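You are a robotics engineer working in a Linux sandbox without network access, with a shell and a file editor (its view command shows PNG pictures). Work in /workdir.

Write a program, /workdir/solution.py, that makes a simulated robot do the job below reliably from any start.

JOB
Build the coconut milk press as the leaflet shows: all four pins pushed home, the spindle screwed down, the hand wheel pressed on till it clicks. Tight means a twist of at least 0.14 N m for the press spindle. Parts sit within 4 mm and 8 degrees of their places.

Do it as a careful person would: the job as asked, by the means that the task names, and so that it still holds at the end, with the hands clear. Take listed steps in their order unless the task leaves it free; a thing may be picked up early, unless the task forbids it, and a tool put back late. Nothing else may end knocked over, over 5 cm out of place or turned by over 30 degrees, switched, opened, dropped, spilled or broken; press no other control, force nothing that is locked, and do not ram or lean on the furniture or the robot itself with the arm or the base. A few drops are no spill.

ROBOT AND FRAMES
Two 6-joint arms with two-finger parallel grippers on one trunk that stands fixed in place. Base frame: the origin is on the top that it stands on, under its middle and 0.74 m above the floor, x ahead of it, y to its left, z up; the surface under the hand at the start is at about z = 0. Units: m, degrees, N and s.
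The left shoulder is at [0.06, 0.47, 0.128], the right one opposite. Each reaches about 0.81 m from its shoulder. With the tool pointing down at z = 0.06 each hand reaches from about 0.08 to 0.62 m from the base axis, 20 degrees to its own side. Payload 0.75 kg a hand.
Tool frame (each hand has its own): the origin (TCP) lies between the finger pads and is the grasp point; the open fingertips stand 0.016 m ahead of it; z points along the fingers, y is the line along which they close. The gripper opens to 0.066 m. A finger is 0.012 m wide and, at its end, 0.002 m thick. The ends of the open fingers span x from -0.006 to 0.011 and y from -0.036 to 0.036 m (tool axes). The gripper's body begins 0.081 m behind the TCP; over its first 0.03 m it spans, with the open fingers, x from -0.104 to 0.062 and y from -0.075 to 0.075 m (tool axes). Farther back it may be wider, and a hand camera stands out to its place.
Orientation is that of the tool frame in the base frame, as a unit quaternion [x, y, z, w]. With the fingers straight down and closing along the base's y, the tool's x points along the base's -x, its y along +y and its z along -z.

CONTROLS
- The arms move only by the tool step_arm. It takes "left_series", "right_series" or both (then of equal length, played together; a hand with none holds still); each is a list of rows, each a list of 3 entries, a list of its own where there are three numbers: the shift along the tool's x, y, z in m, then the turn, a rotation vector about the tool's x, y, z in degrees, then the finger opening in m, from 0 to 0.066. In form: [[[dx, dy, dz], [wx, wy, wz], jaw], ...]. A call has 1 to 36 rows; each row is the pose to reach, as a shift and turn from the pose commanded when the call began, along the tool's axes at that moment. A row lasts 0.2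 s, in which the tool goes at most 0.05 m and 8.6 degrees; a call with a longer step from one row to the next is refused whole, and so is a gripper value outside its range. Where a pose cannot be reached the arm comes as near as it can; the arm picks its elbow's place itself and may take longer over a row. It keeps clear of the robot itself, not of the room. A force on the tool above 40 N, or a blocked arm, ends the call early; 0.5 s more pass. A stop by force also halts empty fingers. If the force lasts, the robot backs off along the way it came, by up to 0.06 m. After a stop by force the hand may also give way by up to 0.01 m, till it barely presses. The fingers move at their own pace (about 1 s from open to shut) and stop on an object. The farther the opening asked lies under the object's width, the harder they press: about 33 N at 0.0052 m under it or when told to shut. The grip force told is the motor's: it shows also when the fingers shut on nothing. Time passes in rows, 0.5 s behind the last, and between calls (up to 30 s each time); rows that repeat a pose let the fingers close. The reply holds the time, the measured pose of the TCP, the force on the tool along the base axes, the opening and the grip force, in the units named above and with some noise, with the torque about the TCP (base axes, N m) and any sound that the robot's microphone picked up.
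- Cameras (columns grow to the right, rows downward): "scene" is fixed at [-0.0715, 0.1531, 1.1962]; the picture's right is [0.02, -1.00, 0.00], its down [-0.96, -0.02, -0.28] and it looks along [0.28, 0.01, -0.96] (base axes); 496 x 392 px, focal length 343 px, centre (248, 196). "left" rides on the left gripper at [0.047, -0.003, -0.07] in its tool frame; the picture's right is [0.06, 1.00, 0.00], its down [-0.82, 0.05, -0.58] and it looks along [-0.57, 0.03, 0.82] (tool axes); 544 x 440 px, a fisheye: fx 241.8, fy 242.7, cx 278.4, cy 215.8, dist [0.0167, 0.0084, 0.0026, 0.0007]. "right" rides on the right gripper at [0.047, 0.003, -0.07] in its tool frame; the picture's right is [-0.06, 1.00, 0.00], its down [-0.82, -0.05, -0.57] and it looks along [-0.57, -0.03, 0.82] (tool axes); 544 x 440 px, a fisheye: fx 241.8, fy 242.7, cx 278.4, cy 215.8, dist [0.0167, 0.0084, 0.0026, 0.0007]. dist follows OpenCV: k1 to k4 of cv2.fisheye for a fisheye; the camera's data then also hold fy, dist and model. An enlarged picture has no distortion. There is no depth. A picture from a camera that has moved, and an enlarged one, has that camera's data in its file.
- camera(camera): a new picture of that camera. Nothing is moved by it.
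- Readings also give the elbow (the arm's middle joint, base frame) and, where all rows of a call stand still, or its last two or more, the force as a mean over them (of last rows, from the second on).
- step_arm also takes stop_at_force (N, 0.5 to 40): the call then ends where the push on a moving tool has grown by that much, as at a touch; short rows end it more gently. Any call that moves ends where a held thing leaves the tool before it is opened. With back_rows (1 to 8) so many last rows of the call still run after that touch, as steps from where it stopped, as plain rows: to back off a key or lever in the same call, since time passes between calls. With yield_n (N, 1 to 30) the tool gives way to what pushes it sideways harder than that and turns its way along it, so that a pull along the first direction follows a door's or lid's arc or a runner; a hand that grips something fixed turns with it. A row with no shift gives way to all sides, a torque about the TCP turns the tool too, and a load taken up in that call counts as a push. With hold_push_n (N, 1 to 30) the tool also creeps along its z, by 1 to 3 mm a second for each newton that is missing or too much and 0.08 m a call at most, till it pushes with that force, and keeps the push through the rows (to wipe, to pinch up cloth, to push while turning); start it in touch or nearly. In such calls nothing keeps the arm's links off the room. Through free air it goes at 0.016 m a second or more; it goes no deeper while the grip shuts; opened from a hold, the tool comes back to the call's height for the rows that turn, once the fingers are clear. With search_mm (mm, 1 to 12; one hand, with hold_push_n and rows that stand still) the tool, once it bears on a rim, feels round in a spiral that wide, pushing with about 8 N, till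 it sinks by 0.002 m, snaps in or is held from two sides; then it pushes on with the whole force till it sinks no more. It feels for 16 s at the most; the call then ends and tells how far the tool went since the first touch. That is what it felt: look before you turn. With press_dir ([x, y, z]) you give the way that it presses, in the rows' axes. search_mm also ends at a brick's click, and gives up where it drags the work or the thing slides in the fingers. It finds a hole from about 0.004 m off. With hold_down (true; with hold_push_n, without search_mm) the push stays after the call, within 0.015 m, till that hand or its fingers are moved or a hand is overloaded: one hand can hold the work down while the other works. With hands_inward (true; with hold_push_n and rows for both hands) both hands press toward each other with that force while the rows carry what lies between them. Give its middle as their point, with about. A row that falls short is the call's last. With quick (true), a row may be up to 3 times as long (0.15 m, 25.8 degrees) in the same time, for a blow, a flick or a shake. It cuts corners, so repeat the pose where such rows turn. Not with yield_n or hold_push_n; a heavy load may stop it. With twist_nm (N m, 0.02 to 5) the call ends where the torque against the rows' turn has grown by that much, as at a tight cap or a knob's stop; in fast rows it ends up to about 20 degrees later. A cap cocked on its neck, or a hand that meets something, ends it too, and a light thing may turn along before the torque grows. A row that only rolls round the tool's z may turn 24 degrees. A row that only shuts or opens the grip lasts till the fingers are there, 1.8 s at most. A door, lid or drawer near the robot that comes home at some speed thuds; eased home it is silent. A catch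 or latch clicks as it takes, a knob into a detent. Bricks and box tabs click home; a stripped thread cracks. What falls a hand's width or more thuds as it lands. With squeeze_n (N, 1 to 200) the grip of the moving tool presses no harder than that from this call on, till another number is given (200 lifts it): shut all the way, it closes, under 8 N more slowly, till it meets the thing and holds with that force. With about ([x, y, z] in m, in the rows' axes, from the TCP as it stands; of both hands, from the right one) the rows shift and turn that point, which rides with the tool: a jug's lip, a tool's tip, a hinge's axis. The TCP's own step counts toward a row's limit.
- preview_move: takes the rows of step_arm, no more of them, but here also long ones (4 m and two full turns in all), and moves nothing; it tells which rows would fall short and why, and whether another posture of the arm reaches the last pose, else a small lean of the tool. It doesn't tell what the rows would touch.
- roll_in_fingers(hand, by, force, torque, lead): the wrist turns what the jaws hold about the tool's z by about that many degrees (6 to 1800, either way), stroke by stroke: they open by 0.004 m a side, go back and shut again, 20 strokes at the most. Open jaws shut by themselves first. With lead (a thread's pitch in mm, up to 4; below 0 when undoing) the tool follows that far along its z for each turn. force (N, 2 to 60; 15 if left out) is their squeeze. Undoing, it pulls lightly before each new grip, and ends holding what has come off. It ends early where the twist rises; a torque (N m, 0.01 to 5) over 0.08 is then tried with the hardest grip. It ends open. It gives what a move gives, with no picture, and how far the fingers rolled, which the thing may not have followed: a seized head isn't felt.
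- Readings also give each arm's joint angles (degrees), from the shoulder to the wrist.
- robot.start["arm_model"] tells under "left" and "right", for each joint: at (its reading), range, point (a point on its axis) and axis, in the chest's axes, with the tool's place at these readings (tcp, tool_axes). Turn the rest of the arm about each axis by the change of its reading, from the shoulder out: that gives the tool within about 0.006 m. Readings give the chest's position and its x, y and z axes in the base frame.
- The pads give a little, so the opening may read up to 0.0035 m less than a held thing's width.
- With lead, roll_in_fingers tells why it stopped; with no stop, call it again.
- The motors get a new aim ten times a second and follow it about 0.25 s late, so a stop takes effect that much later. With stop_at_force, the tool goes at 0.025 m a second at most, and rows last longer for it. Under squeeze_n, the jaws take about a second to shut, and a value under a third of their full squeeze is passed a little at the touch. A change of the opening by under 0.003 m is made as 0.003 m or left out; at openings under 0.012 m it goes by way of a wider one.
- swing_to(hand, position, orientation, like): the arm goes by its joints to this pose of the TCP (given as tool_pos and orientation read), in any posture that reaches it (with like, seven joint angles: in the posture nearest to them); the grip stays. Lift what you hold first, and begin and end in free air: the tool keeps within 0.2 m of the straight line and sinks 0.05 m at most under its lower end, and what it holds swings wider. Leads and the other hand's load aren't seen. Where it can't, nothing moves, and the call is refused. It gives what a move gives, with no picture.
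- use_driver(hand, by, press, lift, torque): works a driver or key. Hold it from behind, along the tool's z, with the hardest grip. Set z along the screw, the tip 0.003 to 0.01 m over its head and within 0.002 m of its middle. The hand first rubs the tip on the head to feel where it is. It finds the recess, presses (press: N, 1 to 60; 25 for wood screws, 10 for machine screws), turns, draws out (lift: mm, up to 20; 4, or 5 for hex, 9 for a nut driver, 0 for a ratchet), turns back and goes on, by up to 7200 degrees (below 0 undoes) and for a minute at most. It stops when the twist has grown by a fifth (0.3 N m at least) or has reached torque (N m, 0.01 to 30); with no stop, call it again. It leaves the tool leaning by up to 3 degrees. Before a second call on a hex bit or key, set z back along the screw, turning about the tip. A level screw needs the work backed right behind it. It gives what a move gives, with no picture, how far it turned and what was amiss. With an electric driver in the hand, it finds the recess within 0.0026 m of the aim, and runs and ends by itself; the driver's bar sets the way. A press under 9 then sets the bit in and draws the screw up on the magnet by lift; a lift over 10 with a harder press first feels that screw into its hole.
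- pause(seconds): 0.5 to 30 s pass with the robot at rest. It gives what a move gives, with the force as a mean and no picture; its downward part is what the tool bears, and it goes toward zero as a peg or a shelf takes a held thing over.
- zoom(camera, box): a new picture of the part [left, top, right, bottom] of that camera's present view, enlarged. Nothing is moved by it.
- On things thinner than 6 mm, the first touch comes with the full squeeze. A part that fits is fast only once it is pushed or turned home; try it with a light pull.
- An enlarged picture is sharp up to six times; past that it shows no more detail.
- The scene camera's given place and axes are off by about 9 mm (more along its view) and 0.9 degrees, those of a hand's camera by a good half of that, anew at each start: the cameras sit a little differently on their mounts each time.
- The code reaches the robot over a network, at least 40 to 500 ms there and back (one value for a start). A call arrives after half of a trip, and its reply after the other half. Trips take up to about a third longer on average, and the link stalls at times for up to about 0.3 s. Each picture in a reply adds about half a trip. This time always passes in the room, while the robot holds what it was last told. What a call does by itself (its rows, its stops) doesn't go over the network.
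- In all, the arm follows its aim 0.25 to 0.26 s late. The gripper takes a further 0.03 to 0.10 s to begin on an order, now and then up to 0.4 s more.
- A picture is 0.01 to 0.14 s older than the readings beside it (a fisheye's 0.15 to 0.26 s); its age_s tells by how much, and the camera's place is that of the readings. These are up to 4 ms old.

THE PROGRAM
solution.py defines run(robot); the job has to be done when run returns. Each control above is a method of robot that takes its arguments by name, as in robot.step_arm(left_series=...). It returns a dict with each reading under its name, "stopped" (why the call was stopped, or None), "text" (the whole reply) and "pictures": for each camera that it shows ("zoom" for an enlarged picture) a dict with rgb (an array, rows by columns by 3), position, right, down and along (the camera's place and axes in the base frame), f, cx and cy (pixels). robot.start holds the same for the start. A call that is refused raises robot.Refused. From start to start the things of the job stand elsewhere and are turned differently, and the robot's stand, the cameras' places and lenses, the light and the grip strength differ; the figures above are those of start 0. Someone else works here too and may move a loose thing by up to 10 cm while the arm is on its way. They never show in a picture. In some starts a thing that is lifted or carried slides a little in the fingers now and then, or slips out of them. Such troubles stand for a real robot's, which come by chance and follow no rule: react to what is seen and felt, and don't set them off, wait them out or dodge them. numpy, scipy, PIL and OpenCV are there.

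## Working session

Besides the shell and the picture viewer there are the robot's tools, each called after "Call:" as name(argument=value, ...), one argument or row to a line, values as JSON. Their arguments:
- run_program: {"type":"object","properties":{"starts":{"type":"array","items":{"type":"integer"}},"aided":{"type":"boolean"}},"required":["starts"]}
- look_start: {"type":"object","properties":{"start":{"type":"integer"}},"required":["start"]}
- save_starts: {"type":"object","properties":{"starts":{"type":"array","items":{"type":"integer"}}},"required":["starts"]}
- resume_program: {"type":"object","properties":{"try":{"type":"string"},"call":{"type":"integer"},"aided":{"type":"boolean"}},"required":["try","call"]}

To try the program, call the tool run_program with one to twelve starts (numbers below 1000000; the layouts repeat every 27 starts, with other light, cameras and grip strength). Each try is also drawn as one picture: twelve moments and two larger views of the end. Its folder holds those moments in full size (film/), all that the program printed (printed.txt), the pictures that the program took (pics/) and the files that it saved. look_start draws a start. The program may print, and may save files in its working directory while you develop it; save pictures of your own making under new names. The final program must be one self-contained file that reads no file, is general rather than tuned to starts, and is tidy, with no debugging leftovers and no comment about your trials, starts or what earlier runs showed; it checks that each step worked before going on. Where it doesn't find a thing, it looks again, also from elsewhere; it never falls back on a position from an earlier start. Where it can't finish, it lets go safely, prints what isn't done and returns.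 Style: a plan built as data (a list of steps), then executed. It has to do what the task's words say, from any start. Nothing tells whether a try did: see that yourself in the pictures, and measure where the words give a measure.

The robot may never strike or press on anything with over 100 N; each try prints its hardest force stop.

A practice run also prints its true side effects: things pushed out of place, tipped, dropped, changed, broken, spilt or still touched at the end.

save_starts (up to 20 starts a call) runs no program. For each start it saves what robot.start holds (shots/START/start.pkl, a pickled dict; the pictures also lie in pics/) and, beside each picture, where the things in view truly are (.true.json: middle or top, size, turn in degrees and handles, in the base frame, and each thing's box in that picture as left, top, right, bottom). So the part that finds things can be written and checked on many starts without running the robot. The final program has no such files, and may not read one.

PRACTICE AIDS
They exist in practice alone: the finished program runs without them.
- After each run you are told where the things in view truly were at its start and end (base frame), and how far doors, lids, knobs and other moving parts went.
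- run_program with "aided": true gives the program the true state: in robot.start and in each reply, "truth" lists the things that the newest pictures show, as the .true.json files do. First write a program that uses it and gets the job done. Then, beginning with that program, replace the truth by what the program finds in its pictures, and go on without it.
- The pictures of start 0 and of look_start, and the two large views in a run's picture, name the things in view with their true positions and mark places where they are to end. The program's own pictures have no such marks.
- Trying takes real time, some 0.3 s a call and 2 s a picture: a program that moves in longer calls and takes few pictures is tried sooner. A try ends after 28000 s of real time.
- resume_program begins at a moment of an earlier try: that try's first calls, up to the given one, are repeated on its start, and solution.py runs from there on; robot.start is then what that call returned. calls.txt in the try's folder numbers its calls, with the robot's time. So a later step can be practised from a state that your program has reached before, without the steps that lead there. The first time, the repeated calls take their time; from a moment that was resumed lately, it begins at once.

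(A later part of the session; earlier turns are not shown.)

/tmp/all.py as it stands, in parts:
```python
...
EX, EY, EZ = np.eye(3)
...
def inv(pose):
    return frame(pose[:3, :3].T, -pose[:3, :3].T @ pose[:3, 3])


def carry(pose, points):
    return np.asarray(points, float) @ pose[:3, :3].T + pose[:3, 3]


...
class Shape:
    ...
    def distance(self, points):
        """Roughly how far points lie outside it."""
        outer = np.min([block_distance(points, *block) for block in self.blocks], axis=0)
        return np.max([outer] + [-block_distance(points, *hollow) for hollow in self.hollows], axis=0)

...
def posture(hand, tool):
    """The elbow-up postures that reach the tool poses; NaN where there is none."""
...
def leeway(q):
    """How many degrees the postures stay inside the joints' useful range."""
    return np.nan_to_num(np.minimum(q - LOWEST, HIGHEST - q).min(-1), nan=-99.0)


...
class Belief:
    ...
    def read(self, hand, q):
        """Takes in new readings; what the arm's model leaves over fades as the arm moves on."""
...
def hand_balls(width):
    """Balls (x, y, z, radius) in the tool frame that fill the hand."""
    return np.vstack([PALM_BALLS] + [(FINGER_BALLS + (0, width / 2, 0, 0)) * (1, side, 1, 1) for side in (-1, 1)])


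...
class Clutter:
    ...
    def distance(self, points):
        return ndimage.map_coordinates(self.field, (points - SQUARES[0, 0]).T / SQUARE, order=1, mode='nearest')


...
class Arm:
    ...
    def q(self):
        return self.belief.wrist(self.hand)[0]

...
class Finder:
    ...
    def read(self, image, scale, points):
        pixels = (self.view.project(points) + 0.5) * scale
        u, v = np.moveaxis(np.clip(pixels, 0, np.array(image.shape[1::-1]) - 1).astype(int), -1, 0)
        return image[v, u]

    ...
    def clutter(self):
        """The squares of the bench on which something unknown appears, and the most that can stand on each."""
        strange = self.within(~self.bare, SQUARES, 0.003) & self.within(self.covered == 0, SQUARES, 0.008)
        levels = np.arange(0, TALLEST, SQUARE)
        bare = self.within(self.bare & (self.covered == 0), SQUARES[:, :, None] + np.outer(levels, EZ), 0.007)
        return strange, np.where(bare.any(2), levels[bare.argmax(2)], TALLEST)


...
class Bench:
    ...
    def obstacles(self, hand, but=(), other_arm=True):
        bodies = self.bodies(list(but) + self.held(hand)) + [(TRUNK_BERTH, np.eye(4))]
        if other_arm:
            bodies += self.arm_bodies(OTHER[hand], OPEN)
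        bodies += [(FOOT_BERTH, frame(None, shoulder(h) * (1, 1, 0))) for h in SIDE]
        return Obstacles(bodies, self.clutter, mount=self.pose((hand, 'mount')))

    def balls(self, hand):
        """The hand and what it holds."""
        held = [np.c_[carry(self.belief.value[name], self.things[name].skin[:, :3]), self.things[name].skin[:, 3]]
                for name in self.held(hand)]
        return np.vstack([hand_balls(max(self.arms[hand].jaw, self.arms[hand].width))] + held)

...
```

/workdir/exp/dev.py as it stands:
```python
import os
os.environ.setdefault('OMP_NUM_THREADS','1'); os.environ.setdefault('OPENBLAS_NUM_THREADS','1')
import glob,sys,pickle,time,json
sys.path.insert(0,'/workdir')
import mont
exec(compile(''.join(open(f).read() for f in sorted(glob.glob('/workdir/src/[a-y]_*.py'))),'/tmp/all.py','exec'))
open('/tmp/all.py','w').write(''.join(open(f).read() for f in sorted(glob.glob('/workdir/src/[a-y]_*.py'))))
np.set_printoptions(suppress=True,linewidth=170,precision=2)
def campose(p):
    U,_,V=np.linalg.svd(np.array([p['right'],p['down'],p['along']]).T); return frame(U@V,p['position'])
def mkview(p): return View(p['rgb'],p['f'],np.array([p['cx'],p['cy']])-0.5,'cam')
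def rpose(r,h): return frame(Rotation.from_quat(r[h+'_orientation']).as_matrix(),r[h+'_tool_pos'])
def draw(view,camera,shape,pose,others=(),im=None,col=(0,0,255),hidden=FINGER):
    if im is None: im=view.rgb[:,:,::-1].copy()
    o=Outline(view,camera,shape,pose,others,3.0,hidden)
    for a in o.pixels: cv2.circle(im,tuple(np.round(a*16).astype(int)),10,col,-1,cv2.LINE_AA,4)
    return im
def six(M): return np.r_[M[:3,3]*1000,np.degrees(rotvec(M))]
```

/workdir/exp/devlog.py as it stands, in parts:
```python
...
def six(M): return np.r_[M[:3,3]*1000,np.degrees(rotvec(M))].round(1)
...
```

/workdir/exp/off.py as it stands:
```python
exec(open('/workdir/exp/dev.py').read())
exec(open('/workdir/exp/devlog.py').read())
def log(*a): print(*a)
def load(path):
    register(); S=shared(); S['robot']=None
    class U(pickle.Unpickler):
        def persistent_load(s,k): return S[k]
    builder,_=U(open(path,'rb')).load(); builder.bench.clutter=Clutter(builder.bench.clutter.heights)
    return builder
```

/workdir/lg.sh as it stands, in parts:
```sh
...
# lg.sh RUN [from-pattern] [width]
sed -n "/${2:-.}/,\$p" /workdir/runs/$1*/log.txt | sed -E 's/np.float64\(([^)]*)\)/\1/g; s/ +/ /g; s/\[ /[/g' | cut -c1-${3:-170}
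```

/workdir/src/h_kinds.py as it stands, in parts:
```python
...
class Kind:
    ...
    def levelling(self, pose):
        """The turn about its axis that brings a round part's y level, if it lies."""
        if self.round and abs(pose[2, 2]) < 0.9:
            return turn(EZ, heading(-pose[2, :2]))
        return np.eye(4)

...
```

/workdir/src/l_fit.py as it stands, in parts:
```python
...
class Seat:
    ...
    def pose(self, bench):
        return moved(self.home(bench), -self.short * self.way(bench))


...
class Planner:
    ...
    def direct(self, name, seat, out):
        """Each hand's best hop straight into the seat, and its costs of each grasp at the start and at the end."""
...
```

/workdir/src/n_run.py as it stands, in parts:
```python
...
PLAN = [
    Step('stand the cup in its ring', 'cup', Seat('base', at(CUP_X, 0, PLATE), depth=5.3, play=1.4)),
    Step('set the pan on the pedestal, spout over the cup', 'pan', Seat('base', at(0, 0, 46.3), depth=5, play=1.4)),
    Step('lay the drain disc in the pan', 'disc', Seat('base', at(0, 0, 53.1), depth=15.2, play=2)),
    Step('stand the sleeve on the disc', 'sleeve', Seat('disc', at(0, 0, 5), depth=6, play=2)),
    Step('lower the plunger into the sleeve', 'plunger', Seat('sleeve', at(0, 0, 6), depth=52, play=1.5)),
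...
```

Call:
run_program(
  starts=[0,2,3,4,5,6,7,8,9,10,11,12],
)

```text
start 0: the program ran to its end; ended at 1280 s after 648 calls; force stops 0; side effects: none; picture: runs/030_start0/film.png
truly, at the start (base frame, m): steel cup middle [0.164, 0.137, 0.017], turned 15.0 degrees; spouted drip pan middle [0.347, -0.009, 0.011], turned -46.0 degrees; drain disc middle [0.403, -0.174, 0.015], turned 22.0 degrees; perforated sleeve middle [0.179, -0.164, 0.029], turned -28.0 degrees; wooden plunger middle [0.586, 0.549, 0.035], turned 103.0 degrees; pine upright middle [0.566, 0.434, 0.086], turned -36.0 degrees; pine upright middle [0.348, 0.638, 0.086], turned 127.0 degrees; cross beam middle [0.415, 0.362, 0.016], turned -4.0 degrees; cross pin middle [0.211, 0.566, 0.014], turned -69.0 degrees; cross pin middle [0.224, 0.532, 0.014], turned -69.0 degrees; cross pin middle [0.237, 0.499, 0.014], turned -69.0 degrees; cross pin middle [0.25, 0.465, 0.014], turned -69.0 degrees; press spindle middle [0.162, 0.287, 0.013], turned 162.0 degrees; hand wheel middle [0.396, 0.568, 0.015], turned -165.0 degrees; steel spindle middle [0.385, -0.445, 0.085], turned -90.0 degrees; toothed fin middle [0.253, -0.464, 0.032], turned 180.0 degrees
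truly, at the end (base frame, m): steel cup middle [0.302, 0.185, 0.027], turned 75.0 degrees; spouted drip pan middle [0.38, 0.184, 0.057], turned -90.0 degrees; drain disc middle [0.397, 0.184, 0.068], turned 37.0 degrees; perforated sleeve middle [0.397, 0.184, 0.087], turned -16.0 degrees; wooden plunger middle [0.398, 0.183, 0.099], turned 43.0 degrees; pine upright middle [0.395, 0.275, 0.102], turned -90.0 degrees; pine upright middle [0.395, 0.095, 0.102], turned 90.0 degrees; cross beam middle [0.395, 0.185, 0.174], turned 90.0 degrees; cross pin middle [0.388, 0.275, 0.03], turned -90.0 degrees; cross pin middle [0.388, 0.275, 0.172], turned -90.0 degrees; cross pin middle [0.388, 0.095, 0.172], turned -90.0 degrees; cross pin middle [0.388, 0.095, 0.03], turned -90.0 degrees; press spindle middle [0.162, 0.287, 0.013], turned 162.0 degrees; hand wheel middle [0.396, 0.568, 0.015], turned -165.0 degrees; brown mailer right inner wall middle [0.103, 0.798, 0.002], turned to 0.0 degrees (shut 90.0, open 0.0); coconut candy carton middle [0.215, 0.695, 0.016], turned -2.0 degrees
truly, parts that move: brown mailer right inner wall turns from 90 (shut) to 0 (open) degrees: 0 at the start, 0 to 0 on the way, 0 at the end; brown mailer right wall top turns from 90 (shut) to 0 (open) degrees: 0 at the start, 0 to 0 on the way, 0 at the end
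Trouble: the plunger is not where it was.
Trouble: no grasp brings the spindle to its place.
Trouble: no grasp brings the spindle to its place.
Trouble: no grasp brings the spindle to its place.
Trouble: no grasp brings the spindle to its place.
Trouble: no grasp brings the spindle to its place.
Trouble: no grasp brings the spindle to its place.
Trouble: no grasp brings the spindle to its place.
Not done: screw the spindle down tight.
Not done: press the hand wheel on till it clicks.

start 2: the program ran to its end; ended at 1874 s after 893 calls; force stops 0; side effects: none; picture: runs/030_start2/film.png
truly, at the start (base frame, m): steel cup middle [0.222, -0.042, 0.017], turned 151.0 degrees; spouted drip pan middle [0.434, -0.13, 0.011], turned -90.0 degrees; drain disc middle [0.444, -0.268, 0.015], turned 22.0 degrees; perforated sleeve middle [0.133, 0.129, 0.029], turned 40.0 degrees; wooden plunger middle [0.343, 0.55, 0.035], turned 174.0 degrees; pine upright middle [0.432, 0.435, 0.086], turned 24.0 degrees; pine upright middle [0.476, 0.11, 0.086], turned -163.0 degrees; cross beam middle [0.526, 0.244, 0.016], turned -21.0 degrees; cross pin middle [0.221, 0.467, 0.014], turned -66.0 degrees; cross pin middle [0.236, 0.434, 0.014], turned -66.0 degrees; cross pin middle [0.25, 0.401, 0.014], turned -66.0 degrees; cross pin middle [0.265, 0.368, 0.014], turned -66.0 degrees; press spindle middle [0.171, 0.267, 0.013], turned 161.0 degrees; hand wheel middle [0.593, 0.5, 0.015], turned 96.0 degrees; steel spindle middle [0.385, -0.545, 0.085], turned -90.0 degrees; brass back plate middle [0.435, -0.395, 0.02], turned 0.0 degrees
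truly, at the end (base frame, m): steel cup middle [0.302, 0.086, 0.027], turned -179.0 degrees; spouted drip pan middle [0.379, 0.085, 0.057], turned -89.0 degrees; drain disc middle [0.395, 0.086, 0.068], turned 96.0 degrees; perforated sleeve middle [0.395, 0.084, 0.087], turned 94.0 degrees; wooden plunger middle [0.394, 0.084, 0.099], turned 114.0 degrees; pine upright middle [0.395, -0.005, 0.102], turned -90.0 degrees; pine upright middle [0.395, 0.175, 0.102], turned -90.0 degrees; cross beam middle [0.395, 0.085, 0.174], turned -90.0 degrees; cross pin middle [0.386, 0.175, 0.172], turned -90.0 degrees; cross pin middle [0.386, -0.005, 0.172], turned -90.0 degrees; cross pin middle [0.388, 0.175, 0.03], turned -89.0 degrees; cross pin middle [0.388, -0.005, 0.031], turned -89.0 degrees; press spindle middle [0.395, 0.085, 0.178], turned 94.0 degrees; hand wheel middle [0.395, 0.085, 0.223], turned 55.0 degrees; brown mailer right inner wall middle [0.103, 0.698, 0.002], turned to 0.0 degrees (shut 90.0, open 0.0); brown mailer right wall top middle [0.103, 0.73, 0.002], turned to 0.0 degrees (shut 90.0, open 0.0)
truly, parts that move: brown mailer right inner wall turns from 90 (shut) to 0 (open) degrees: 0 at the start, 0 to 0 on the way, 0 at the end; brown mailer right wall top turns from 90 (shut) to 0 (open) degrees: 0 at the start, 0 to 0 on the way, 0 at the end; brown mailer right back ear turns from 90 (shut) to 0 (open) degrees: 0 at the start, 0 to 0 on the way, 0 at the end; brown mailer right lid wing turns from 90 (shut) to 0 (open) degrees: 0 at the start, 0 to 0 on the way, 0 at the end
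Trouble: the left arm fell short of its aim.
Trouble: the left arm fell short of its aim.
Trouble: the left arm fell short of its aim.
The press is built.

start 3: the program ran to its end; ended at 2027 s after 937 calls; force stops 0; side effects: none; picture: runs/030_start3/film.png
truly, at the start (base frame, m): steel cup middle [0.269, -0.087, 0.017], turned 111.0 degrees; spouted drip pan middle [0.434, -0.13, 0.011], turned -90.0 degrees; drain disc middle [0.403, -0.282, 0.015], turned -11.0 degrees; perforated sleeve middle [0.179, -0.247, 0.029], turned 9.0 degrees; wooden plunger middle [0.413, 0.523, 0.035], turned 30.0 degrees; pine upright middle [0.057, 0.224, 0.086], turned 142.0 degrees; pine upright middle [0.111, 0.223, 0.086], turned 149.0 degrees; cross beam middle [0.36, 0.261, 0.016], turned 3.0 degrees; cross pin middle [0.261, 0.486, 0.014], turned -104.0 degrees; cross pin middle [0.252, 0.451, 0.014], turned -104.0 degrees; cross pin middle [0.243, 0.416, 0.014], turned -104.0 degrees; cross pin middle [0.234, 0.381, 0.014], turned -104.0 degrees; press spindle middle [0.612, 0.375, 0.013], turned -28.0 degrees; hand wheel middle [0.537, 0.551, 0.015], turned 90.0 degrees; steel spindle middle [0.385, -0.545, 0.085], turned -90.0 degrees; brass back plate middle [0.435, -0.395, 0.02], turned 0.0 degrees
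truly, at the end (base frame, m): steel cup middle [0.302, 0.084, 0.027], turned 157.0 degrees; spouted drip pan middle [0.38, 0.084, 0.057], turned -90.0 degrees; drain disc middle [0.396, 0.085, 0.068], turned 81.0 degrees; perforated sleeve middle [0.397, 0.085, 0.087], turned 98.0 degrees; wooden plunger middle [0.397, 0.085, 0.099], turned -29.0 degrees; pine upright middle [0.395, 0.175, 0.102], turned 90.0 degrees; pine upright middle [0.395, -0.005, 0.102], turned -90.0 degrees; cross beam middle [0.395, 0.086, 0.174], turned -90.0 degrees; cross pin middle [0.388, -0.005, 0.03], turned -90.0 degrees; cross pin middle [0.387, -0.004, 0.172], turned -90.0 degrees; cross pin middle [0.388, 0.175, 0.172], turned -90.0 degrees; cross pin middle [0.388, 0.175, 0.03], turned -89.0 degrees; press spindle middle [0.395, 0.086, 0.178], turned 102.0 degrees; hand wheel middle [0.395, 0.086, 0.223], turned 11.0 degrees; brown mailer right inner wall middle [0.103, 0.698, 0.002], turned to 0.0 degrees (shut 90.0, open 0.0); brown mailer right wall top middle [0.103, 0.73, 0.002], turned to 0.0 degrees (shut 90.0, open 0.0)
truly, parts that move: brown mailer right inner wall turns from 90 (shut) to 0 (open) degrees: 0 at the start, 0 to 0 on the way, 0 at the end; brown mailer right wall top turns from 90 (shut) to 0 (open) degrees: 0 at the start, 0 to 0 on the way, 0 at the end; brown mailer right lid wing turns from 90 (shut) to 0 (open) degrees: 0 at the start, 0 to 0 on the way, 0 at the end; brown mailer right outer wall turns from 90 (shut) to 0 (open) degrees: -0 at the start, -0 to -0 on the way, -0 at the end
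Trouble: the upright 2 is not where it was.
Trouble: the pin 1 is not where it was.
Trouble: the pin 3 is not where it was.
Trouble: the pin 2 is not where it was.
The press is built.

start 4: the program did not end by itself; ended at 256 s after 91 calls; force stops 0; side effects: none; picture: runs/030_start4/film.png
truly, at the start (base frame, m): steel cup middle [0.163, 0.075, 0.017], turned 40.0 degrees; spouted drip pan middle [0.439, -0.105, 0.011], turned -149.0 degrees; drain disc middle [0.262, -0.101, 0.015], turned 99.0 degrees; perforated sleeve middle [0.337, -0.262, 0.029], turned 50.0 degrees; wooden plunger middle [0.673, 0.17, 0.035], turned 96.0 degrees; pine upright middle [0.137, 0.205, 0.086], turned -118.0 degrees; pine upright middle [0.219, 0.185, 0.086], turned -58.0 degrees; cross beam middle [0.337, 0.281, 0.016], turned -1.0 degrees; cross pin middle [0.247, 0.471, 0.014], turned -102.0 degrees; cross pin middle [0.239, 0.436, 0.014], turned -102.0 degrees; cross pin middle [0.232, 0.401, 0.014], turned -102.0 degrees; cross pin middle [0.225, 0.365, 0.014], turned -102.0 degrees; press spindle middle [0.507, 0.105, 0.013], turned -76.0 degrees; hand wheel middle [0.417, 0.436, 0.015], turned -107.0 degrees; upright holder middle [0.42, 0.355, 0.014], turned -90.0 degrees; pin rest middle [0.235, 0.418, 0.01], turned -102.0 degrees
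truly, at the end (base frame, m): steel cup middle [0.163, 0.075, 0.017], turned 40.0 degrees; spouted drip pan middle [0.439, -0.105, 0.011], turned -149.0 degrees; drain disc middle [0.262, -0.101, 0.015], turned 99.0 degrees; perforated sleeve middle [0.337, -0.262, 0.029], turned 50.0 degrees; wooden plunger middle [0.673, 0.17, 0.035], turned 96.0 degrees; pine upright middle [0.137, 0.205, 0.086], turned -118.0 degrees; pine upright middle [0.219, 0.185, 0.086], turned -58.0 degrees; cross beam middle [0.337, 0.281, 0.016], turned -1.0 degrees; cross pin middle [0.247, 0.471, 0.014], turned -102.0 degrees; cross pin middle [0.239, 0.436, 0.014], turned -102.0 degrees; cross pin middle [0.232, 0.401, 0.014], turned -102.0 degrees; cross pin middle [0.225, 0.365, 0.014], turned -102.0 degrees; press spindle middle [0.507, 0.105, 0.013], turned -76.0 degrees; hand wheel middle [0.417, 0.436, 0.015], turned -107.0 degrees; brown mailer right inner wall middle [0.103, 0.698, 0.002], turned to 0.0 degrees (shut 90.0, open 0.0); brown mailer right wall top middle [0.103, 0.73, 0.002], turned to 0.0 degrees (shut 90.0, open 0.0)
truly, parts that move: brown mailer right wall top turns from 90 (shut) to 0 (open) degrees: 0 at the start, 0 to 0 on the way, 0 at the end; brown mailer right inner wall turns from 90 (shut) to 0 (open) degrees: 0 at the start, 0 to 0 on the way, 0 at the end; brown mailer right lid wing turns from 90 (shut) to 0 (open) degrees: 0 at the start, 0 to 0 on the way, 0 at the end

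start 5: the program ran to its end; ended at 2076 s after 879 calls; force stops 0; side effects: none; picture: runs/030_start5/film.png
truly, at the start (base frame, m): steel cup middle [0.135, 0.037, 0.017], turned 2.0 degrees; spouted drip pan middle [0.359, -0.133, 0.011], turned -73.0 degrees; drain disc middle [0.387, -0.281, 0.015], turned -103.0 degrees; perforated sleeve middle [0.21, -0.163, 0.029], turned -14.0 degrees; wooden plunger middle [0.451, 0.561, 0.035], turned -14.0 degrees; pine upright middle [0.518, 0.153, 0.086], turned 120.0 degrees; pine upright middle [0.468, 0.474, 0.086], turned 115.0 degrees; cross beam middle [0.151, 0.236, 0.016], turned -91.0 degrees; cross pin middle [0.257, 0.451, 0.014], turned -98.0 degrees; cross pin middle [0.252, 0.415, 0.014], turned -98.0 degrees; cross pin middle [0.248, 0.379, 0.014], turned -98.0 degrees; cross pin middle [0.243, 0.344, 0.014], turned -98.0 degrees; press spindle middle [0.608, 0.255, 0.013], turned -84.0 degrees; hand wheel middle [0.559, 0.449, 0.015], turned -151.0 degrees; steel spindle middle [0.385, -0.545, 0.085], turned -90.0 degrees; brass back plate middle [0.435, -0.395, 0.02], turned 0.0 degrees
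truly, at the end (base frame, m): steel cup middle [0.302, 0.085, 0.027], turned 16.0 degrees; spouted drip pan middle [0.378, 0.084, 0.057], turned -90.0 degrees; drain disc middle [0.395, 0.085, 0.068], turned -14.0 degrees; perforated sleeve middle [0.396, 0.085, 0.087], turned -3.0 degrees; wooden plunger middle [0.397, 0.085, 0.099], turned -29.0 degrees; pine upright middle [0.395, -0.005, 0.102], turned 90.0 degrees; pine upright middle [0.395, 0.175, 0.102], turned 90.0 degrees; cross beam middle [0.395, 0.086, 0.174], turned -90.0 degrees; cross pin middle [0.387, 0.175, 0.172], turned -90.0 degrees; cross pin middle [0.387, -0.005, 0.172], turned -90.0 degrees; cross pin middle [0.388, 0.175, 0.03], turned -89.0 degrees; cross pin middle [0.388, -0.005, 0.03], turned -89.0 degrees; press spindle middle [0.395, 0.086, 0.178], turned 132.0 degrees; hand wheel middle [0.395, 0.086, 0.223], turned 146.0 degrees; brown mailer right inner wall middle [0.103, 0.698, 0.002], turned to 0.0 degrees (shut 90.0, open 0.0); brown mailer right wall top middle [0.103, 0.73, 0.002], turned to 0.0 degrees (shut 90.0, open 0.0)
truly, parts that move: brown mailer right inner wall turns from 90 (shut) to 0 (open) degrees: 0 at the start, 0 to 0 on the way, 0 at the end; brown mailer right wall top turns from 90 (shut) to 0 (open) degrees: 0 at the start, 0 to 0 on the way, 0 at the end; brown mailer right lid wing turns from 90 (shut) to 0 (open) degrees: 0 at the start, 0 to 0 on the way, 0 at the end
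The press is built.

start 6: the program ran to its end; ended at 1171 s after 585 calls; force stops 0; side effects: none; picture: runs/030_start6/film.png
truly, at the start (base frame, m): steel cup middle [0.269, -0.13, 0.017], turned 135.0 degrees; spouted drip pan middle [0.401, -0.064, 0.011], turned -86.0 degrees; drain disc middle [0.317, -0.238, 0.015], turned 5.0 degrees; perforated sleeve middle [0.106, 0.092, 0.029], turned 49.0 degrees; wooden plunger middle [0.557, 0.212, 0.035], turned 95.0 degrees; pine upright middle [0.146, 0.249, 0.086], turned 21.0 degrees; pine upright middle [0.442, 0.471, 0.086], turned -147.0 degrees; cross beam middle [0.347, 0.299, 0.016], turned 177.0 degrees; cross pin middle [0.217, 0.475, 0.014], turned -72.0 degrees; cross pin middle [0.228, 0.441, 0.014], turned -72.0 degrees; cross pin middle [0.239, 0.407, 0.014], turned -72.0 degrees; cross pin middle [0.251, 0.373, 0.014], turned -72.0 degrees; press spindle middle [0.499, 0.131, 0.013], turned -26.0 degrees; hand wheel middle [0.556, 0.489, 0.015], turned 7.0 degrees; steel spindle middle [0.385, -0.495, 0.085], turned -90.0 degrees; toothed fin middle [0.253, -0.476, 0.032], turned -180.0 degrees
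truly, at the end (base frame, m): steel cup middle [0.301, 0.135, 0.027], turned -167.0 degrees; spouted drip pan middle [0.379, 0.136, 0.057], turned -90.0 degrees; drain disc middle [0.396, 0.135, 0.068], turned 35.0 degrees; perforated sleeve middle [0.396, 0.136, 0.087], turned 122.0 degrees; wooden plunger middle [0.396, 0.136, 0.099], turned 81.0 degrees; pine upright middle [0.395, 0.225, 0.102], turned 90.0 degrees; pine upright middle [0.395, 0.045, 0.102], turned 90.0 degrees; cross beam middle [0.395, 0.135, 0.174], turned 90.0 degrees; cross pin middle [0.216, 0.476, 0.014], turned -71.0 degrees; cross pin middle [0.388, 0.044, 0.172], turned -90.0 degrees; cross pin middle [0.388, 0.225, 0.03], turned -90.0 degrees; cross pin middle [0.388, 0.045, 0.03], turned -90.0 degrees; press spindle middle [0.499, 0.131, 0.013], turned -26.0 degrees; hand wheel middle [0.556, 0.489, 0.015], turned 7.0 degrees; brown mailer right inner wall middle [0.103, 0.748, 0.002], turned to 0.0 degrees (shut 90.0, open 0.0); brown mailer right wall top middle [0.103, 0.78, 0.002], turned to 0.0 degrees (shut 90.0, open 0.0)
truly, parts that move: brown mailer right inner wall turns from 90 (shut) to 0 (open) degrees: 0 at the start, 0 to 0 on the way, 0 at the end; brown mailer right wall top turns from 90 (shut) to 0 (open) degrees: 0 at the start, 0 to 0 on the way, 0 at the end; brown mailer right lid wing turns from 90 (shut) to 0 (open) degrees: 0 at the start, 0 to 0 on the way, 0 at the end; brown mailer right back ear turns from 90 (shut) to 0 (open) degrees: 0 at the start, 0 to 0 on the way, 0 at the end
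Trouble: the left arm fell short of its aim.
Trouble: no grasp brings the pin 4 to its place.
Trouble: no grasp brings the pin 4 to its place.
Trouble: no grasp brings the pin 4 to its place.
Trouble: no grasp brings the pin 4 to its place.
Trouble: no grasp brings the pin 4 to its place.
Trouble: no grasp brings the pin 4 to its place.
Trouble: no grasp brings the pin 4 to its place.
Not done: push the upper left pin home.
Not done: screw the spindle down tight.
Not done: press the hand wheel on till it clicks.

start 7: the program ran to its end; ended at 1539 s after 685 calls; force stops 0; side effects: none; picture: runs/030_start7/film.png
truly, at the start (base frame, m): steel cup middle [0.212, 0.11, 0.017], turned -75.0 degrees; spouted drip pan middle [0.437, -0.129, 0.011], turned 104.0 degrees; drain disc middle [0.416, -0.272, 0.015], turned 66.0 degrees; perforated sleeve middle [0.221, -0.182, 0.029], turned -35.0 degrees; wooden plunger middle [0.579, 0.193, 0.035], turned -92.0 degrees; pine upright middle [0.352, 0.545, 0.086], turned -54.0 degrees; pine upright middle [0.342, 0.423, 0.086], turned -128.0 degrees; cross beam middle [0.264, 0.266, 0.016], turned -3.0 degrees; cross pin middle [0.24, 0.466, 0.014], turned -86.0 degrees; cross pin middle [0.242, 0.43, 0.014], turned -86.0 degrees; cross pin middle [0.245, 0.394, 0.014], turned -86.0 degrees; cross pin middle [0.247, 0.358, 0.014], turned -86.0 degrees; press spindle middle [0.481, 0.059, 0.013], turned 176.0 degrees; hand wheel middle [0.459, 0.471, 0.015], turned -92.0 degrees; upright holder middle [0.42, 0.355, 0.014], turned -90.0 degrees; pin rest middle [0.242, 0.412, 0.01], turned -86.0 degrees
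truly, at the end (base frame, m): steel cup middle [0.302, 0.084, 0.027], turned -29.0 degrees; spouted drip pan middle [0.379, 0.084, 0.057], turned -90.0 degrees; drain disc middle [0.394, 0.085, 0.068], turned 142.0 degrees; perforated sleeve middle [0.394, 0.086, 0.087], turned -20.0 degrees; wooden plunger middle [0.395, 0.085, 0.099], turned -106.0 degrees; pine upright middle [0.395, 0.175, 0.102], turned -90.0 degrees; pine upright middle [0.395, -0.005, 0.102], turned 90.0 degrees; cross beam middle [0.395, 0.085, 0.174], turned -90.0 degrees; cross pin middle [0.388, 0.175, 0.172], turned -90.0 degrees; cross pin middle [0.388, -0.005, 0.172], turned -90.0 degrees; cross pin middle [0.388, 0.175, 0.03], turned -90.0 degrees; cross pin middle [0.388, -0.006, 0.03], turned -90.0 degrees; press spindle middle [0.481, 0.059, 0.013], turned 176.0 degrees; hand wheel middle [0.459, 0.471, 0.015], turned -92.0 degrees; brown mailer right inner wall middle [0.103, 0.698, 0.002], turned to 0.0 degrees (shut 90.0, open 0.0); brown mailer right wall top middle [0.103, 0.73, 0.002], turned to 0.0 degrees (shut 90.0, open 0.0)
truly, parts that move: brown mailer right inner wall turns from 90 (shut) to 0 (open) degrees: 0 at the start, 0 to 0 on the way, 0 at the end; brown mailer right wall top turns from 90 (shut) to 0 (open) degrees: 0 at the start, 0 to 0 on the way, 0 at the end; brown mailer right back ear turns from 90 (shut) to 0 (open) degrees: 0 at the start, 0 to 0 on the way, 0 at the end; brown mailer right lid wing turns from 90 (shut) to 0 (open) degrees: 0 at the start, 0 to 0 on the way, 0 at the end
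Trouble: no grasp brings the spindle to its place.
Trouble: no grasp brings the spindle to its place.
Trouble: no grasp brings the spindle to its place.
Trouble: no grasp brings the spindle to its place.
Trouble: no grasp brings the spindle to its place.
Trouble: no grasp brings the spindle to its place.
Trouble: no grasp brings the spindle to its place.
Not done: screw the spindle down tight.
Not done: press the hand wheel on till it clicks.

start 8: the program ran to its end; ended at 2043 s after 958 calls; force stops 0; side effects: none; picture: runs/030_start8/film.png
truly, at the start (base frame, m): steel cup middle [0.204, -0.064, 0.017], turned -137.0 degrees; spouted drip pan middle [0.395, -0.123, 0.011], turned -111.0 degrees; drain disc middle [0.445, -0.262, 0.015], turned 2.0 degrees; perforated sleeve middle [0.24, -0.258, 0.029], turned -79.0 degrees; wooden plunger middle [0.187, 0.215, 0.035], turned -169.0 degrees; pine upright middle [0.129, 0.133, 0.086], turned 42.0 degrees; pine upright middle [0.16, 0.361, 0.086], turned -60.0 degrees; cross beam middle [0.387, 0.273, 0.016], turned 1.0 degrees; cross pin middle [0.27, 0.461, 0.014], turned -94.0 degrees; cross pin middle [0.268, 0.425, 0.014], turned -94.0 degrees; cross pin middle [0.266, 0.389, 0.014], turned -94.0 degrees; cross pin middle [0.263, 0.353, 0.014], turned -94.0 degrees; press spindle middle [0.381, 0.496, 0.013], turned -11.0 degrees; hand wheel middle [0.507, 0.483, 0.015], turned -101.0 degrees; steel spindle middle [0.385, -0.545, 0.085], turned -90.0 degrees; brass back plate middle [0.435, -0.395, 0.02], turned 0.0 degrees
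truly, at the end (base frame, m): steel cup middle [0.302, 0.084, 0.027], turned -76.0 degrees; spouted drip pan middle [0.378, 0.084, 0.057], turned -91.0 degrees; drain disc middle [0.391, 0.084, 0.068], turned 77.0 degrees; perforated sleeve middle [0.391, 0.084, 0.087], turned 5.0 degrees; wooden plunger middle [0.391, 0.084, 0.099], turned 87.0 degrees; pine upright middle [0.395, -0.005, 0.102], turned 90.0 degrees; pine upright middle [0.395, 0.175, 0.102], turned -90.0 degrees; cross beam middle [0.395, 0.085, 0.174], turned -90.0 degrees; cross pin middle [0.387, 0.175, 0.172], turned -90.0 degrees; cross pin middle [0.386, -0.005, 0.172], turned -90.0 degrees; cross pin middle [0.387, 0.175, 0.03], turned -90.0 degrees; cross pin middle [0.388, -0.005, 0.03], turned -89.0 degrees; press spindle middle [0.395, 0.085, 0.178], turned 140.0 degrees; hand wheel middle [0.395, 0.085, 0.223], turned -169.0 degrees; brown mailer right inner wall middle [0.103, 0.698, 0.002], turned to 0.0 degrees (shut 90.0, open 0.0); brown mailer right wall top middle [0.103, 0.73, 0.002], turned to 0.0 degrees (shut 90.0, open 0.0)
truly, parts that move: brown mailer right inner wall turns from 90 (shut) to 0 (open) degrees: 0 at the start, 0 to 0 on the way, 0 at the end; brown mailer right wall top turns from 90 (shut) to 0 (open) degrees: 0 at the start, 0 to 0 on the way, 0 at the end; brown mailer right lid wing turns from 90 (shut) to 0 (open) degrees: 0 at the start, 0 to 0 on the way, 0 at the end
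Trouble: the plunger is not where it was.
Trouble: the pin 1 does not go in.
The press is built.

start 9: the program ran to its end; ended at 2067 s after 962 calls; force stops 0; side effects: none; picture: runs/030_start9/film.png
truly, at the start (base frame, m): steel cup middle [0.189, 0.048, 0.017], turned -75.0 degrees; spouted drip pan middle [0.372, -0.127, 0.011], turned 102.0 degrees; drain disc middle [0.406, -0.277, 0.015], turned -123.0 degrees; perforated sleeve middle [0.103, -0.163, 0.029], turned 28.0 degrees; wooden plunger middle [0.158, 0.233, 0.035], turned -92.0 degrees; pine upright middle [0.382, 0.449, 0.086], turned 20.0 degrees; pine upright middle [0.559, 0.178, 0.086], turned 111.0 degrees; cross beam middle [0.636, 0.33, 0.016], turned 99.0 degrees; cross pin middle [0.226, 0.471, 0.014], turned -88.0 degrees; cross pin middle [0.228, 0.435, 0.014], turned -88.0 degrees; cross pin middle [0.229, 0.4, 0.014], turned -88.0 degrees; cross pin middle [0.231, 0.364, 0.014], turned -88.0 degrees; press spindle middle [0.489, 0.146, 0.013], turned -35.0 degrees; hand wheel middle [0.263, 0.267, 0.015], turned 47.0 degrees; upright holder middle [0.42, 0.355, 0.014], turned -90.0 degrees; pin rest middle [0.228, 0.417, 0.01], turned -88.0 degrees
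truly, at the end (base frame, m): steel cup middle [0.303, 0.085, 0.028], turned -15.0 degrees; spouted drip pan middle [0.379, 0.085, 0.057], turned -90.0 degrees; drain disc middle [0.395, 0.083, 0.068], turned -37.0 degrees; perforated sleeve middle [0.395, 0.083, 0.087], turned 55.0 degrees; wooden plunger middle [0.396, 0.083, 0.099], turned -77.0 degrees; pine upright middle [0.395, -0.005, 0.102], turned -90.0 degrees; pine upright middle [0.395, 0.175, 0.102], turned 90.0 degrees; cross beam middle [0.395, 0.086, 0.174], turned 90.0 degrees; cross pin middle [0.387, 0.175, 0.172], turned -89.0 degrees; cross pin middle [0.387, -0.005, 0.172], turned -90.0 degrees; cross pin middle [0.388, 0.175, 0.03], turned -90.0 degrees; cross pin middle [0.388, -0.005, 0.03], turned -89.0 degrees; press spindle middle [0.395, 0.086, 0.178], turned 177.0 degrees; hand wheel middle [0.395, 0.086, 0.223], turned 101.0 degrees; brown mailer right inner wall middle [0.103, 0.698, 0.002], turned to 0.0 degrees (shut 90.0, open 0.0); brown mailer right wall top middle [0.103, 0.73, 0.002], turned to 0.0 degrees (shut 90.0, open 0.0)
truly, parts that move: brown mailer right inner wall turns from 90 (shut) to 0 (open) degrees: 0 at the start, 0 to 0 on the way, 0 at the end; brown mailer right wall top turns from 90 (shut) to 0 (open) degrees: 0 at the start, 0 to 0 on the way, 0 at the end; brown mailer right back ear turns from 90 (shut) to 0 (open) degrees: 0 at the start, 0 to 0 on the way, 0 at the end; brown mailer right lid wing turns from 90 (shut) to 0 (open) degrees: 0 at the start, 0 to 0 on the way, 0 at the end; brown mailer right outer wall turns from 90 (shut) to 0 (open) degrees: -0 at the start, -0 to -0 on the way, -0 at the end
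Trouble: the plunger is not where it was.
The press is built.

start 10: the program ran to its end; ended at 1982 s after 861 calls; force stops 0; side effects: none; picture: runs/030_start10/film.png
truly, at the start (base frame, m): steel cup middle [0.443, -0.125, 0.017], turned 56.0 degrees; spouted drip pan middle [0.18, 0.092, 0.011], turned 166.0 degrees; drain disc middle [0.194, -0.065, 0.015], turned -161.0 degrees; perforated sleeve middle [0.169, -0.231, 0.029], turned -114.0 degrees; wooden plunger middle [0.186, 0.277, 0.035], turned -154.0 degrees; pine upright middle [0.398, 0.42, 0.086], turned 117.0 degrees; pine upright middle [0.299, 0.242, 0.086], turned -174.0 degrees; cross beam middle [0.532, 0.19, 0.016], turned 100.0 degrees; cross pin middle [0.221, 0.474, 0.014], turned -85.0 degrees; cross pin middle [0.224, 0.438, 0.014], turned -85.0 degrees; cross pin middle [0.227, 0.402, 0.014], turned -85.0 degrees; cross pin middle [0.23, 0.366, 0.014], turned -85.0 degrees; press spindle middle [0.34, 0.556, 0.013], turned -13.0 degrees; hand wheel middle [0.497, 0.502, 0.015], turned 106.0 degrees; steel spindle middle [0.385, -0.545, 0.085], turned -90.0 degrees; brass back plate middle [0.435, -0.395, 0.02], turned 0.0 degrees
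truly, at the end (base frame, m): steel cup middle [0.302, 0.085, 0.027], turned 56.0 degrees; spouted drip pan middle [0.378, 0.085, 0.057], turned -90.0 degrees; drain disc middle [0.396, 0.085, 0.068], turned -131.0 degrees; perforated sleeve middle [0.395, 0.084, 0.087], turned -45.0 degrees; wooden plunger middle [0.395, 0.084, 0.099], turned -123.0 degrees; pine upright middle [0.395, 0.175, 0.102], turned 90.0 degrees; pine upright middle [0.395, -0.005, 0.102], turned 90.0 degrees; cross beam middle [0.395, 0.085, 0.174], turned 90.0 degrees; cross pin middle [0.386, 0.176, 0.172], turned -90.0 degrees; cross pin middle [0.387, -0.005, 0.172], turned -90.0 degrees; cross pin middle [0.388, 0.175, 0.03], turned -89.0 degrees; cross pin middle [0.388, -0.005, 0.03], turned -90.0 degrees; press spindle middle [0.395, 0.085, 0.178], turned 177.0 degrees; hand wheel middle [0.395, 0.085, 0.223], turned 56.0 degrees; brown mailer right inner wall middle [0.103, 0.698, 0.002], turned to 0.0 degrees (shut 90.0, open 0.0); brown mailer right wall top middle [0.103, 0.73, 0.002], turned to 0.0 degrees (shut 90.0, open 0.0)
truly, parts that move: brown mailer right inner wall turns from 90 (shut) to 0 (open) degrees: 0 at the start, 0 to 0 on the way, 0 at the end; brown mailer right wall top turns from 90 (shut) to 0 (open) degrees: 0 at the start, 0 to 0 on the way, 0 at the end; brown mailer right lid wing turns from 90 (shut) to 0 (open) degrees: 0 at the start, 0 to 0 on the way, 0 at the end; brown mailer right outer wall turns from 90 (shut) to 0 (open) degrees: -0 at the start, -0 to -0 on the way, -0 at the end
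Trouble: the pin 3 is not where it was.
The press is built.

start 11: the program ran to its end; ended at 1958 s after 875 calls; force stops 0; side effects: none; picture: runs/030_start11/film.png
truly, at the start (base frame, m): steel cup middle [0.173, 0.026, 0.017], turned -17.0 degrees; spouted drip pan middle [0.366, -0.139, 0.011], turned -104.0 degrees; drain disc middle [0.41, -0.278, 0.015], turned 106.0 degrees; perforated sleeve middle [0.163, -0.161, 0.029], turned 57.0 degrees; wooden plunger middle [0.277, 0.285, 0.035], turned 9.0 degrees; pine upright middle [0.574, 0.37, 0.086], turned -94.0 degrees; pine upright middle [0.057, 0.239, 0.086], turned 121.0 degrees; cross beam middle [0.609, 0.234, 0.016], turned -161.0 degrees; cross pin middle [0.257, 0.471, 0.014], turned -98.0 degrees; cross pin middle [0.252, 0.435, 0.014], turned -98.0 degrees; cross pin middle [0.247, 0.4, 0.014], turned -98.0 degrees; cross pin middle [0.242, 0.364, 0.014], turned -98.0 degrees; press spindle middle [0.226, 0.179, 0.013], turned -60.0 degrees; hand wheel middle [0.347, 0.581, 0.015], turned -65.0 degrees; steel spindle middle [0.385, -0.545, 0.085], turned -90.0 degrees; brass back plate middle [0.435, -0.395, 0.02], turned 0.0 degrees
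truly, at the end (base frame, m): steel cup middle [0.301, 0.086, 0.028], turned 43.0 degrees; spouted drip pan middle [0.379, 0.084, 0.057], turned -90.0 degrees; drain disc middle [0.395, 0.085, 0.068], turned -163.0 degrees; perforated sleeve middle [0.395, 0.085, 0.087], turned 72.0 degrees; wooden plunger middle [0.395, 0.086, 0.099], turned 10.0 degrees; pine upright middle [0.395, 0.175, 0.102], turned -90.0 degrees; pine upright middle [0.395, -0.005, 0.102], turned 91.0 degrees; cross beam middle [0.395, 0.086, 0.174], turned 90.0 degrees; cross pin middle [0.388, 0.175, 0.03], turned -90.0 degrees; cross pin middle [0.386, 0.176, 0.172], turned -91.0 degrees; cross pin middle [0.387, -0.005, 0.172], turned -90.0 degrees; cross pin middle [0.388, -0.005, 0.03], turned -90.0 degrees; press spindle middle [0.395, 0.086, 0.178], turned -137.0 degrees; hand wheel middle [0.395, 0.086, 0.223], turned 147.0 degrees; brown mailer right inner wall middle [0.103, 0.698, 0.002], turned to 0.0 degrees (shut 90.0, open 0.0); brown mailer right wall top middle [0.103, 0.73, 0.002], turned to 0.0 degrees (shut 90.0, open 0.0)
truly, parts that move: brown mailer right inner wall turns from 90 (shut) to 0 (open) degrees: 0 at the start, 0 to 0 on the way, 0 at the end; brown mailer right wall top turns from 90 (shut) to 0 (open) degrees: 0 at the start, 0 to 0 on the way, 0 at the end; brown mailer right lid wing turns from 90 (shut) to 0 (open) degrees: 0 at the start, 0 to 0 on the way, 0 at the end; brown mailer right outer wall turns from 90 (shut) to 0 (open) degrees: -0 at the start, -0 to -0 on the way, -0 at the end
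Trouble: the left arm was stopped in row 7 (left hand): the held thing left the tool; the commanded pose is now the measured one.
The press is built.

start 12: the program ran to its end; ended at 721 s after 373 calls; force stops 0; side effects: none; picture: runs/030_start12/film.png
truly, at the start (base frame, m): steel cup middle [0.193, -0.022, 0.017], turned -7.0 degrees; spouted drip pan middle [0.399, -0.112, 0.011], turned -128.0 degrees; drain disc middle [0.431, -0.263, 0.015], turned -88.0 degrees; perforated sleeve middle [0.207, -0.195, 0.029], turned 4.0 degrees; wooden plunger middle [0.111, 0.328, 0.035], turned -87.0 degrees; pine upright middle [0.554, 0.114, 0.086], turned 59.0 degrees; pine upright middle [0.563, 0.178, 0.086], turned -22.0 degrees; cross beam middle [0.376, 0.253, 0.016], turned 169.0 degrees; cross pin middle [0.264, 0.469, 0.014], turned -91.0 degrees; cross pin middle [0.263, 0.433, 0.014], turned -91.0 degrees; cross pin middle [0.262, 0.397, 0.014], turned -91.0 degrees; cross pin middle [0.262, 0.361, 0.014], turned -91.0 degrees; press spindle middle [0.526, 0.556, 0.013], turned 34.0 degrees; hand wheel middle [0.635, 0.328, 0.015], turned -101.0 degrees; steel spindle middle [0.385, -0.545, 0.085], turned -90.0 degrees; brass back plate middle [0.435, -0.395, 0.02], turned 0.0 degrees
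truly, at the end (base frame, m): steel cup middle [0.302, 0.086, 0.027], turned 53.0 degrees; spouted drip pan middle [0.379, 0.084, 0.057], turned -89.0 degrees; drain disc middle [0.397, 0.086, 0.068], turned 1.0 degrees; perforated sleeve middle [0.396, 0.086, 0.087], turned 58.0 degrees; wooden plunger middle [0.397, 0.086, 0.099], turned 168.0 degrees; pine upright middle [0.395, 0.175, 0.102], turned 90.0 degrees; pine upright middle [0.395, -0.005, 0.102], turned -90.0 degrees; cross beam middle [0.376, 0.253, 0.016], turned 169.0 degrees; cross pin middle [0.264, 0.469, 0.014], turned -91.0 degrees; cross pin middle [0.263, 0.433, 0.014], turned -91.0 degrees; cross pin middle [0.262, 0.397, 0.014], turned -91.0 degrees; cross pin middle [0.262, 0.361, 0.014], turned -91.0 degrees; press spindle middle [0.526, 0.556, 0.013], turned 34.0 degrees; hand wheel middle [0.635, 0.328, 0.015], turned -101.0 degrees; brown mailer right inner wall middle [0.103, 0.698, 0.002], turned to 0.0 degrees (shut 90.0, open 0.0); brown mailer right wall top middle [0.103, 0.73, 0.002], turned to 0.0 degrees (shut 90.0, open 0.0)
truly, parts that move: brown mailer right inner wall turns from 90 (shut) to 0 (open) degrees: 0 at the start, 0 to 0 on the way, 0 at the end; brown mailer right wall top turns from 90 (shut) to 0 (open) degrees: 0 at the start, 0 to 0 on the way, 0 at the end; brown mailer right back ear turns from 90 (shut) to 0 (open) degrees: 0 at the start, 0 to 0 on the way, 0 at the end
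Trouble: no grasp brings the beam to its place.
Trouble: no grasp brings the beam to its place.
Trouble: no grasp brings the beam to its place.
Trouble: no grasp brings the beam to its place.
Trouble: no grasp brings the beam to its place.
Trouble: no grasp brings the beam to its place.
Trouble: no grasp brings the beam to its place.
Not done: lay the beam on the uprights.
Not done: push the lower right pin home.
Not done: push the lower left pin home.
Not done: push the upper right pin home.
Not done: push the upper left pin home.
Not done: screw the spindle down tight.
Not done: press the hand wheel on till it clicks.
```

```bash
cd /workdir; tail -15 runs/030_start4/printed.txt | cut -c1-200; ls runs/030_start4; tail -3 runs/030_start4/log.txt | cut -c1-200; for s in 0 6 7 12; do echo == $s; grep -E "hops|TROUBLE|GONE|FOUND" runs/030_start$s/log.txt | sed -E 's/np.float64\(([^)]*)\)/\1/g' | cut -c1-170 | awk '$1>100 && !s[substr($0,index($0," "))]++' | tail -5; done
```

```text
calls.txt
film
film.png
log.txt
pics
printed.txt
seen.pkl
solution.py
texts.txt
91    see#72 right upright 2 q0.79 w81 s0.6 [-0.1 -0.1 -0.1  0.   0.   0. ] 
91    see#73 right disc q0.71 w220 s1.1 [-0.2 -0.4  0.1  0.  -0.  -0. ] 
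91    see#74 right cup q0.57 w62 s0.3 [-0.8  0.5  0.1  0.  -0.   0. ] JOLT
== 0
490 hops [('pin 2', 'l', 'base', 8.8), ('pin 3', 'l', 'base', 13.4), ('pin 4', 'l', 'base', 8.7), ('pin 2', 'l', None, 9.5), ('pin 4', 'l', None, 9.5)] tilt 85
539 hops [('pin 2', 'l', 'beam', 3.6), ('pin 3', 'l', 'beam', 3.9)] tilt 80
590 hops [('pin 3', 'l', 'beam', 2.8)] tilt 75
639 hops [] tilt 90
639 TROUBLE no grasp brings the spindle to its place
== 6
508 hops [('pin 3', 'l', 'beam', 4.8)] tilt 80
516 TROUBLE the left arm fell short of its aim
520 hops [('pin 3', 'l', 'beam', 6.9), ('pin 3', 'l', None, 11.3)] tilt 80
570 hops [] tilt 145
570 TROUBLE no grasp brings the pin 4 to its place
== 7
506 hops [('pin 2', 'l', 'base', 7.6), ('pin 3', 'l', 'base', 8.7), ('pin 4', 'l', 'base', 18.5), ('pin 2', 'l', None, 9.1), ('pin 3', 'l', None, 9.3)] tilt 85
561 hops [('pin 3', 'l', 'beam', 6.2), ('pin 4', 'l', 'beam', 8.0), ('pin 3', 'l', None, 9.9), ('pin 4', 'l', None, 10.0)] tilt 80
613 hops [('pin 4', 'l', 'beam', 3.1)] tilt 75
670 hops [] tilt 90
670 TROUBLE no grasp brings the spindle to its place
== 12
247 hops [('plunger', 'l', 'sleeve', 3.2)] tilt 20
283 hops [('upright 1', 'l', 'base', 3.7), ('upright 2', 'r', 'base', 11.8)] tilt 30
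321 hops [('upright 2', 'l', 'base', 2.6)] tilt 30
358 hops [] tilt 30
358 TROUBLE no grasp brings the beam to its place
```

```bash
cd /workdir; cat > /tmp/t.py <<'EOF'
exec(open('/workdir/exp/off.py').read())
def why(path,name,k,hand='left'):
    B=load('/workdir/runs/%s.pkl'%path); b=B.bench; K=b.things[name]
    P=b.pose(name)@K.levelling(b.pose(name)); print(path,name,six(P))
    ob=b.obstacles(hand,[name],False); balls=hand_balls(K.jaw); names=[n for n in b.things if n!=name]+['trunk','foot','foot']
    T=P@K.grasps; q=posture(hand,inv(ob.mount)@T); lee=leeway(q); ok=(T[:,2,2]<0.1)&(lee>-3)
    rows=[]
    for t,qq,l in zip(T[ok],q[ok],lee[ok]):
        pts=carry(t,balls[:,:3]); d={n:(s.distance(carry(inv(p),pts))-balls[:,3]).min() for n,(s,p) in zip(names,ob.bodies)}
        d['clutter']=(b.clutter.distance(pts)-balls[:,3]).min(); d['floor']=(pts[:,2]-balls[:,3]).min()
        n=min(d,key=d.get); rows.append((d[n]*1000,n,t[:3,2],qq.round(),l))
    for r in sorted(rows,key=lambda r:-r[0])[:5]: print('  %.1f'%r[0],*r[1:4],'%.0f'%r[4])
    hops,starts,ends=B.planner.direct(name,PLAN[k].seat,0.045*EZ)
    print('  starts',{h:(int(np.isfinite(v).sum()),v.min()) for h,v in starts.items()},'ends',{h:(int(np.isfinite(v).sum()),v.min()) for h,v in ends.items()})
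if __name__=='__main__':
  why('030_start0/cp_12','spindle',12); why('030_start7/cp_12','spindle',12); why('030_start6/cp_11','pin 4',11); why('030_start12/cp_7','beam',7)
EOF
cp /tmp/t.py exp/why.py; python3 exp/why.py
```

```text
030_start0/cp_12 spindle [ 285.8  725.9    5.6  114.6    3.6 -135.1]
  -12.4 clutter [-0.1 -0.5 -0.9] [-63.  23. 107.   8.  81. -60.] 40
  -15.8 clutter [ 0.4  0.6 -0.7] [ -53.   -6.  163. -166.   24.   99.] -3
  -15.8 clutter [ 0.4  0.6 -0.7] [ -53.   -6.  163. -166.   24.  -81.] -3
  -15.9 clutter [ 0.  -0.3 -1. ] [-63.  11. 120.   9.  62. 118.] 40
  -15.9 clutter [ 0.  -0.3 -1. ] [-63.  11. 120.   9.  62. -62.] 40
  starts {'left': (0, np.float64(inf)), 'right': (0, np.float64(inf))} ends {'left': (456, np.float64(0.8188056052064705)), 'right': (96, np.float64(9.692637634350113))}
030_start7/cp_12 spindle [465.1  99.6   5.5  52.1  68.1 -61.5]
  -6.9 sleeve [ 0.  -0.2 -1. ] [ 44.  54.  43.   4.  75. -31.] 12
  -6.9 sleeve [ 0.  -0.2 -1. ] [ 44.  54.  43.   4.  75. 149.] 12
  -16.2 beam [ 0.2  0.1 -1. ] [ 51.  58.  36. -15.  81. -20.] 8
  -16.2 beam [ 0.2  0.1 -1. ] [ 51.  58.  36. -15.  81. 160.] 8
  -22.3 base [ 0.7  0.1 -0.7] [  59.   46.   70.  -54.   54. -163.] 5
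  starts {'left': (0, np.float64(inf)), 'right': (0, np.float64(inf))} ends {'left': (432, np.float64(1.4358325768387008)), 'right': (264, np.float64(4.290232180073641))}
030_start6/cp_11 pin 4 [177.9 463.4  15.  -14.5  89.4  14.4]
  4.2 rest [-0. -0. -1.] [   1.  -31.  161.    0.   51. -161.] -1
  4.2 rest [-0. -0. -1.] [  1. -31. 161.   0.  51.  19.] -1
  3.9 rest [-0.1 -0.  -1. ] [ -2. -26. 158.   2.  53.  15.] 2
  3.7 rest [-0.1 -0.  -1. ] [  -2.  -26.  158.    2.   53. -165.] 2
  3.6 rest [-0.2 -0.1 -1. ] [ -4. -21. 155.   3.  56.  13.] 5
  starts {'left': (0, np.float64(inf)), 'right': (0, np.float64(inf))} ends {'left': (768, np.float64(0.23743324810748084)), 'right': (624, np.float64(16.33050490826791))}
030_start12/cp_7 beam [377.3 250.5   0.1   0.   -0.1  78.7]
  0.7 base [ 0.5 -0.1 -0.9] [  42.    6.  132.  -44.   21. -111.] 11
  0.7 base [ 0.5 -0.1 -0.9] [ 42.   6. 132. -44.  21.  69.] 11
  -3.0 base [ 0.3 -0.1 -0.9] [ 39.   8. 125. -18.  31.  42.] 21
  -3.0 base [ 0.3 -0.1 -0.9] [  39.    8.  125.  -18.   31. -138.] 21
  -4.3 base [ 0.2 -0.  -1. ] [  36.   12.  117.   -6.   42. -151.] 17
  starts {'left': (0, np.float64(inf)), 'right': (0, np.float64(inf))} ends {'left': (14, np.float64(1.1688799548633062)), 'right': (0, np.float64(inf))}
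```

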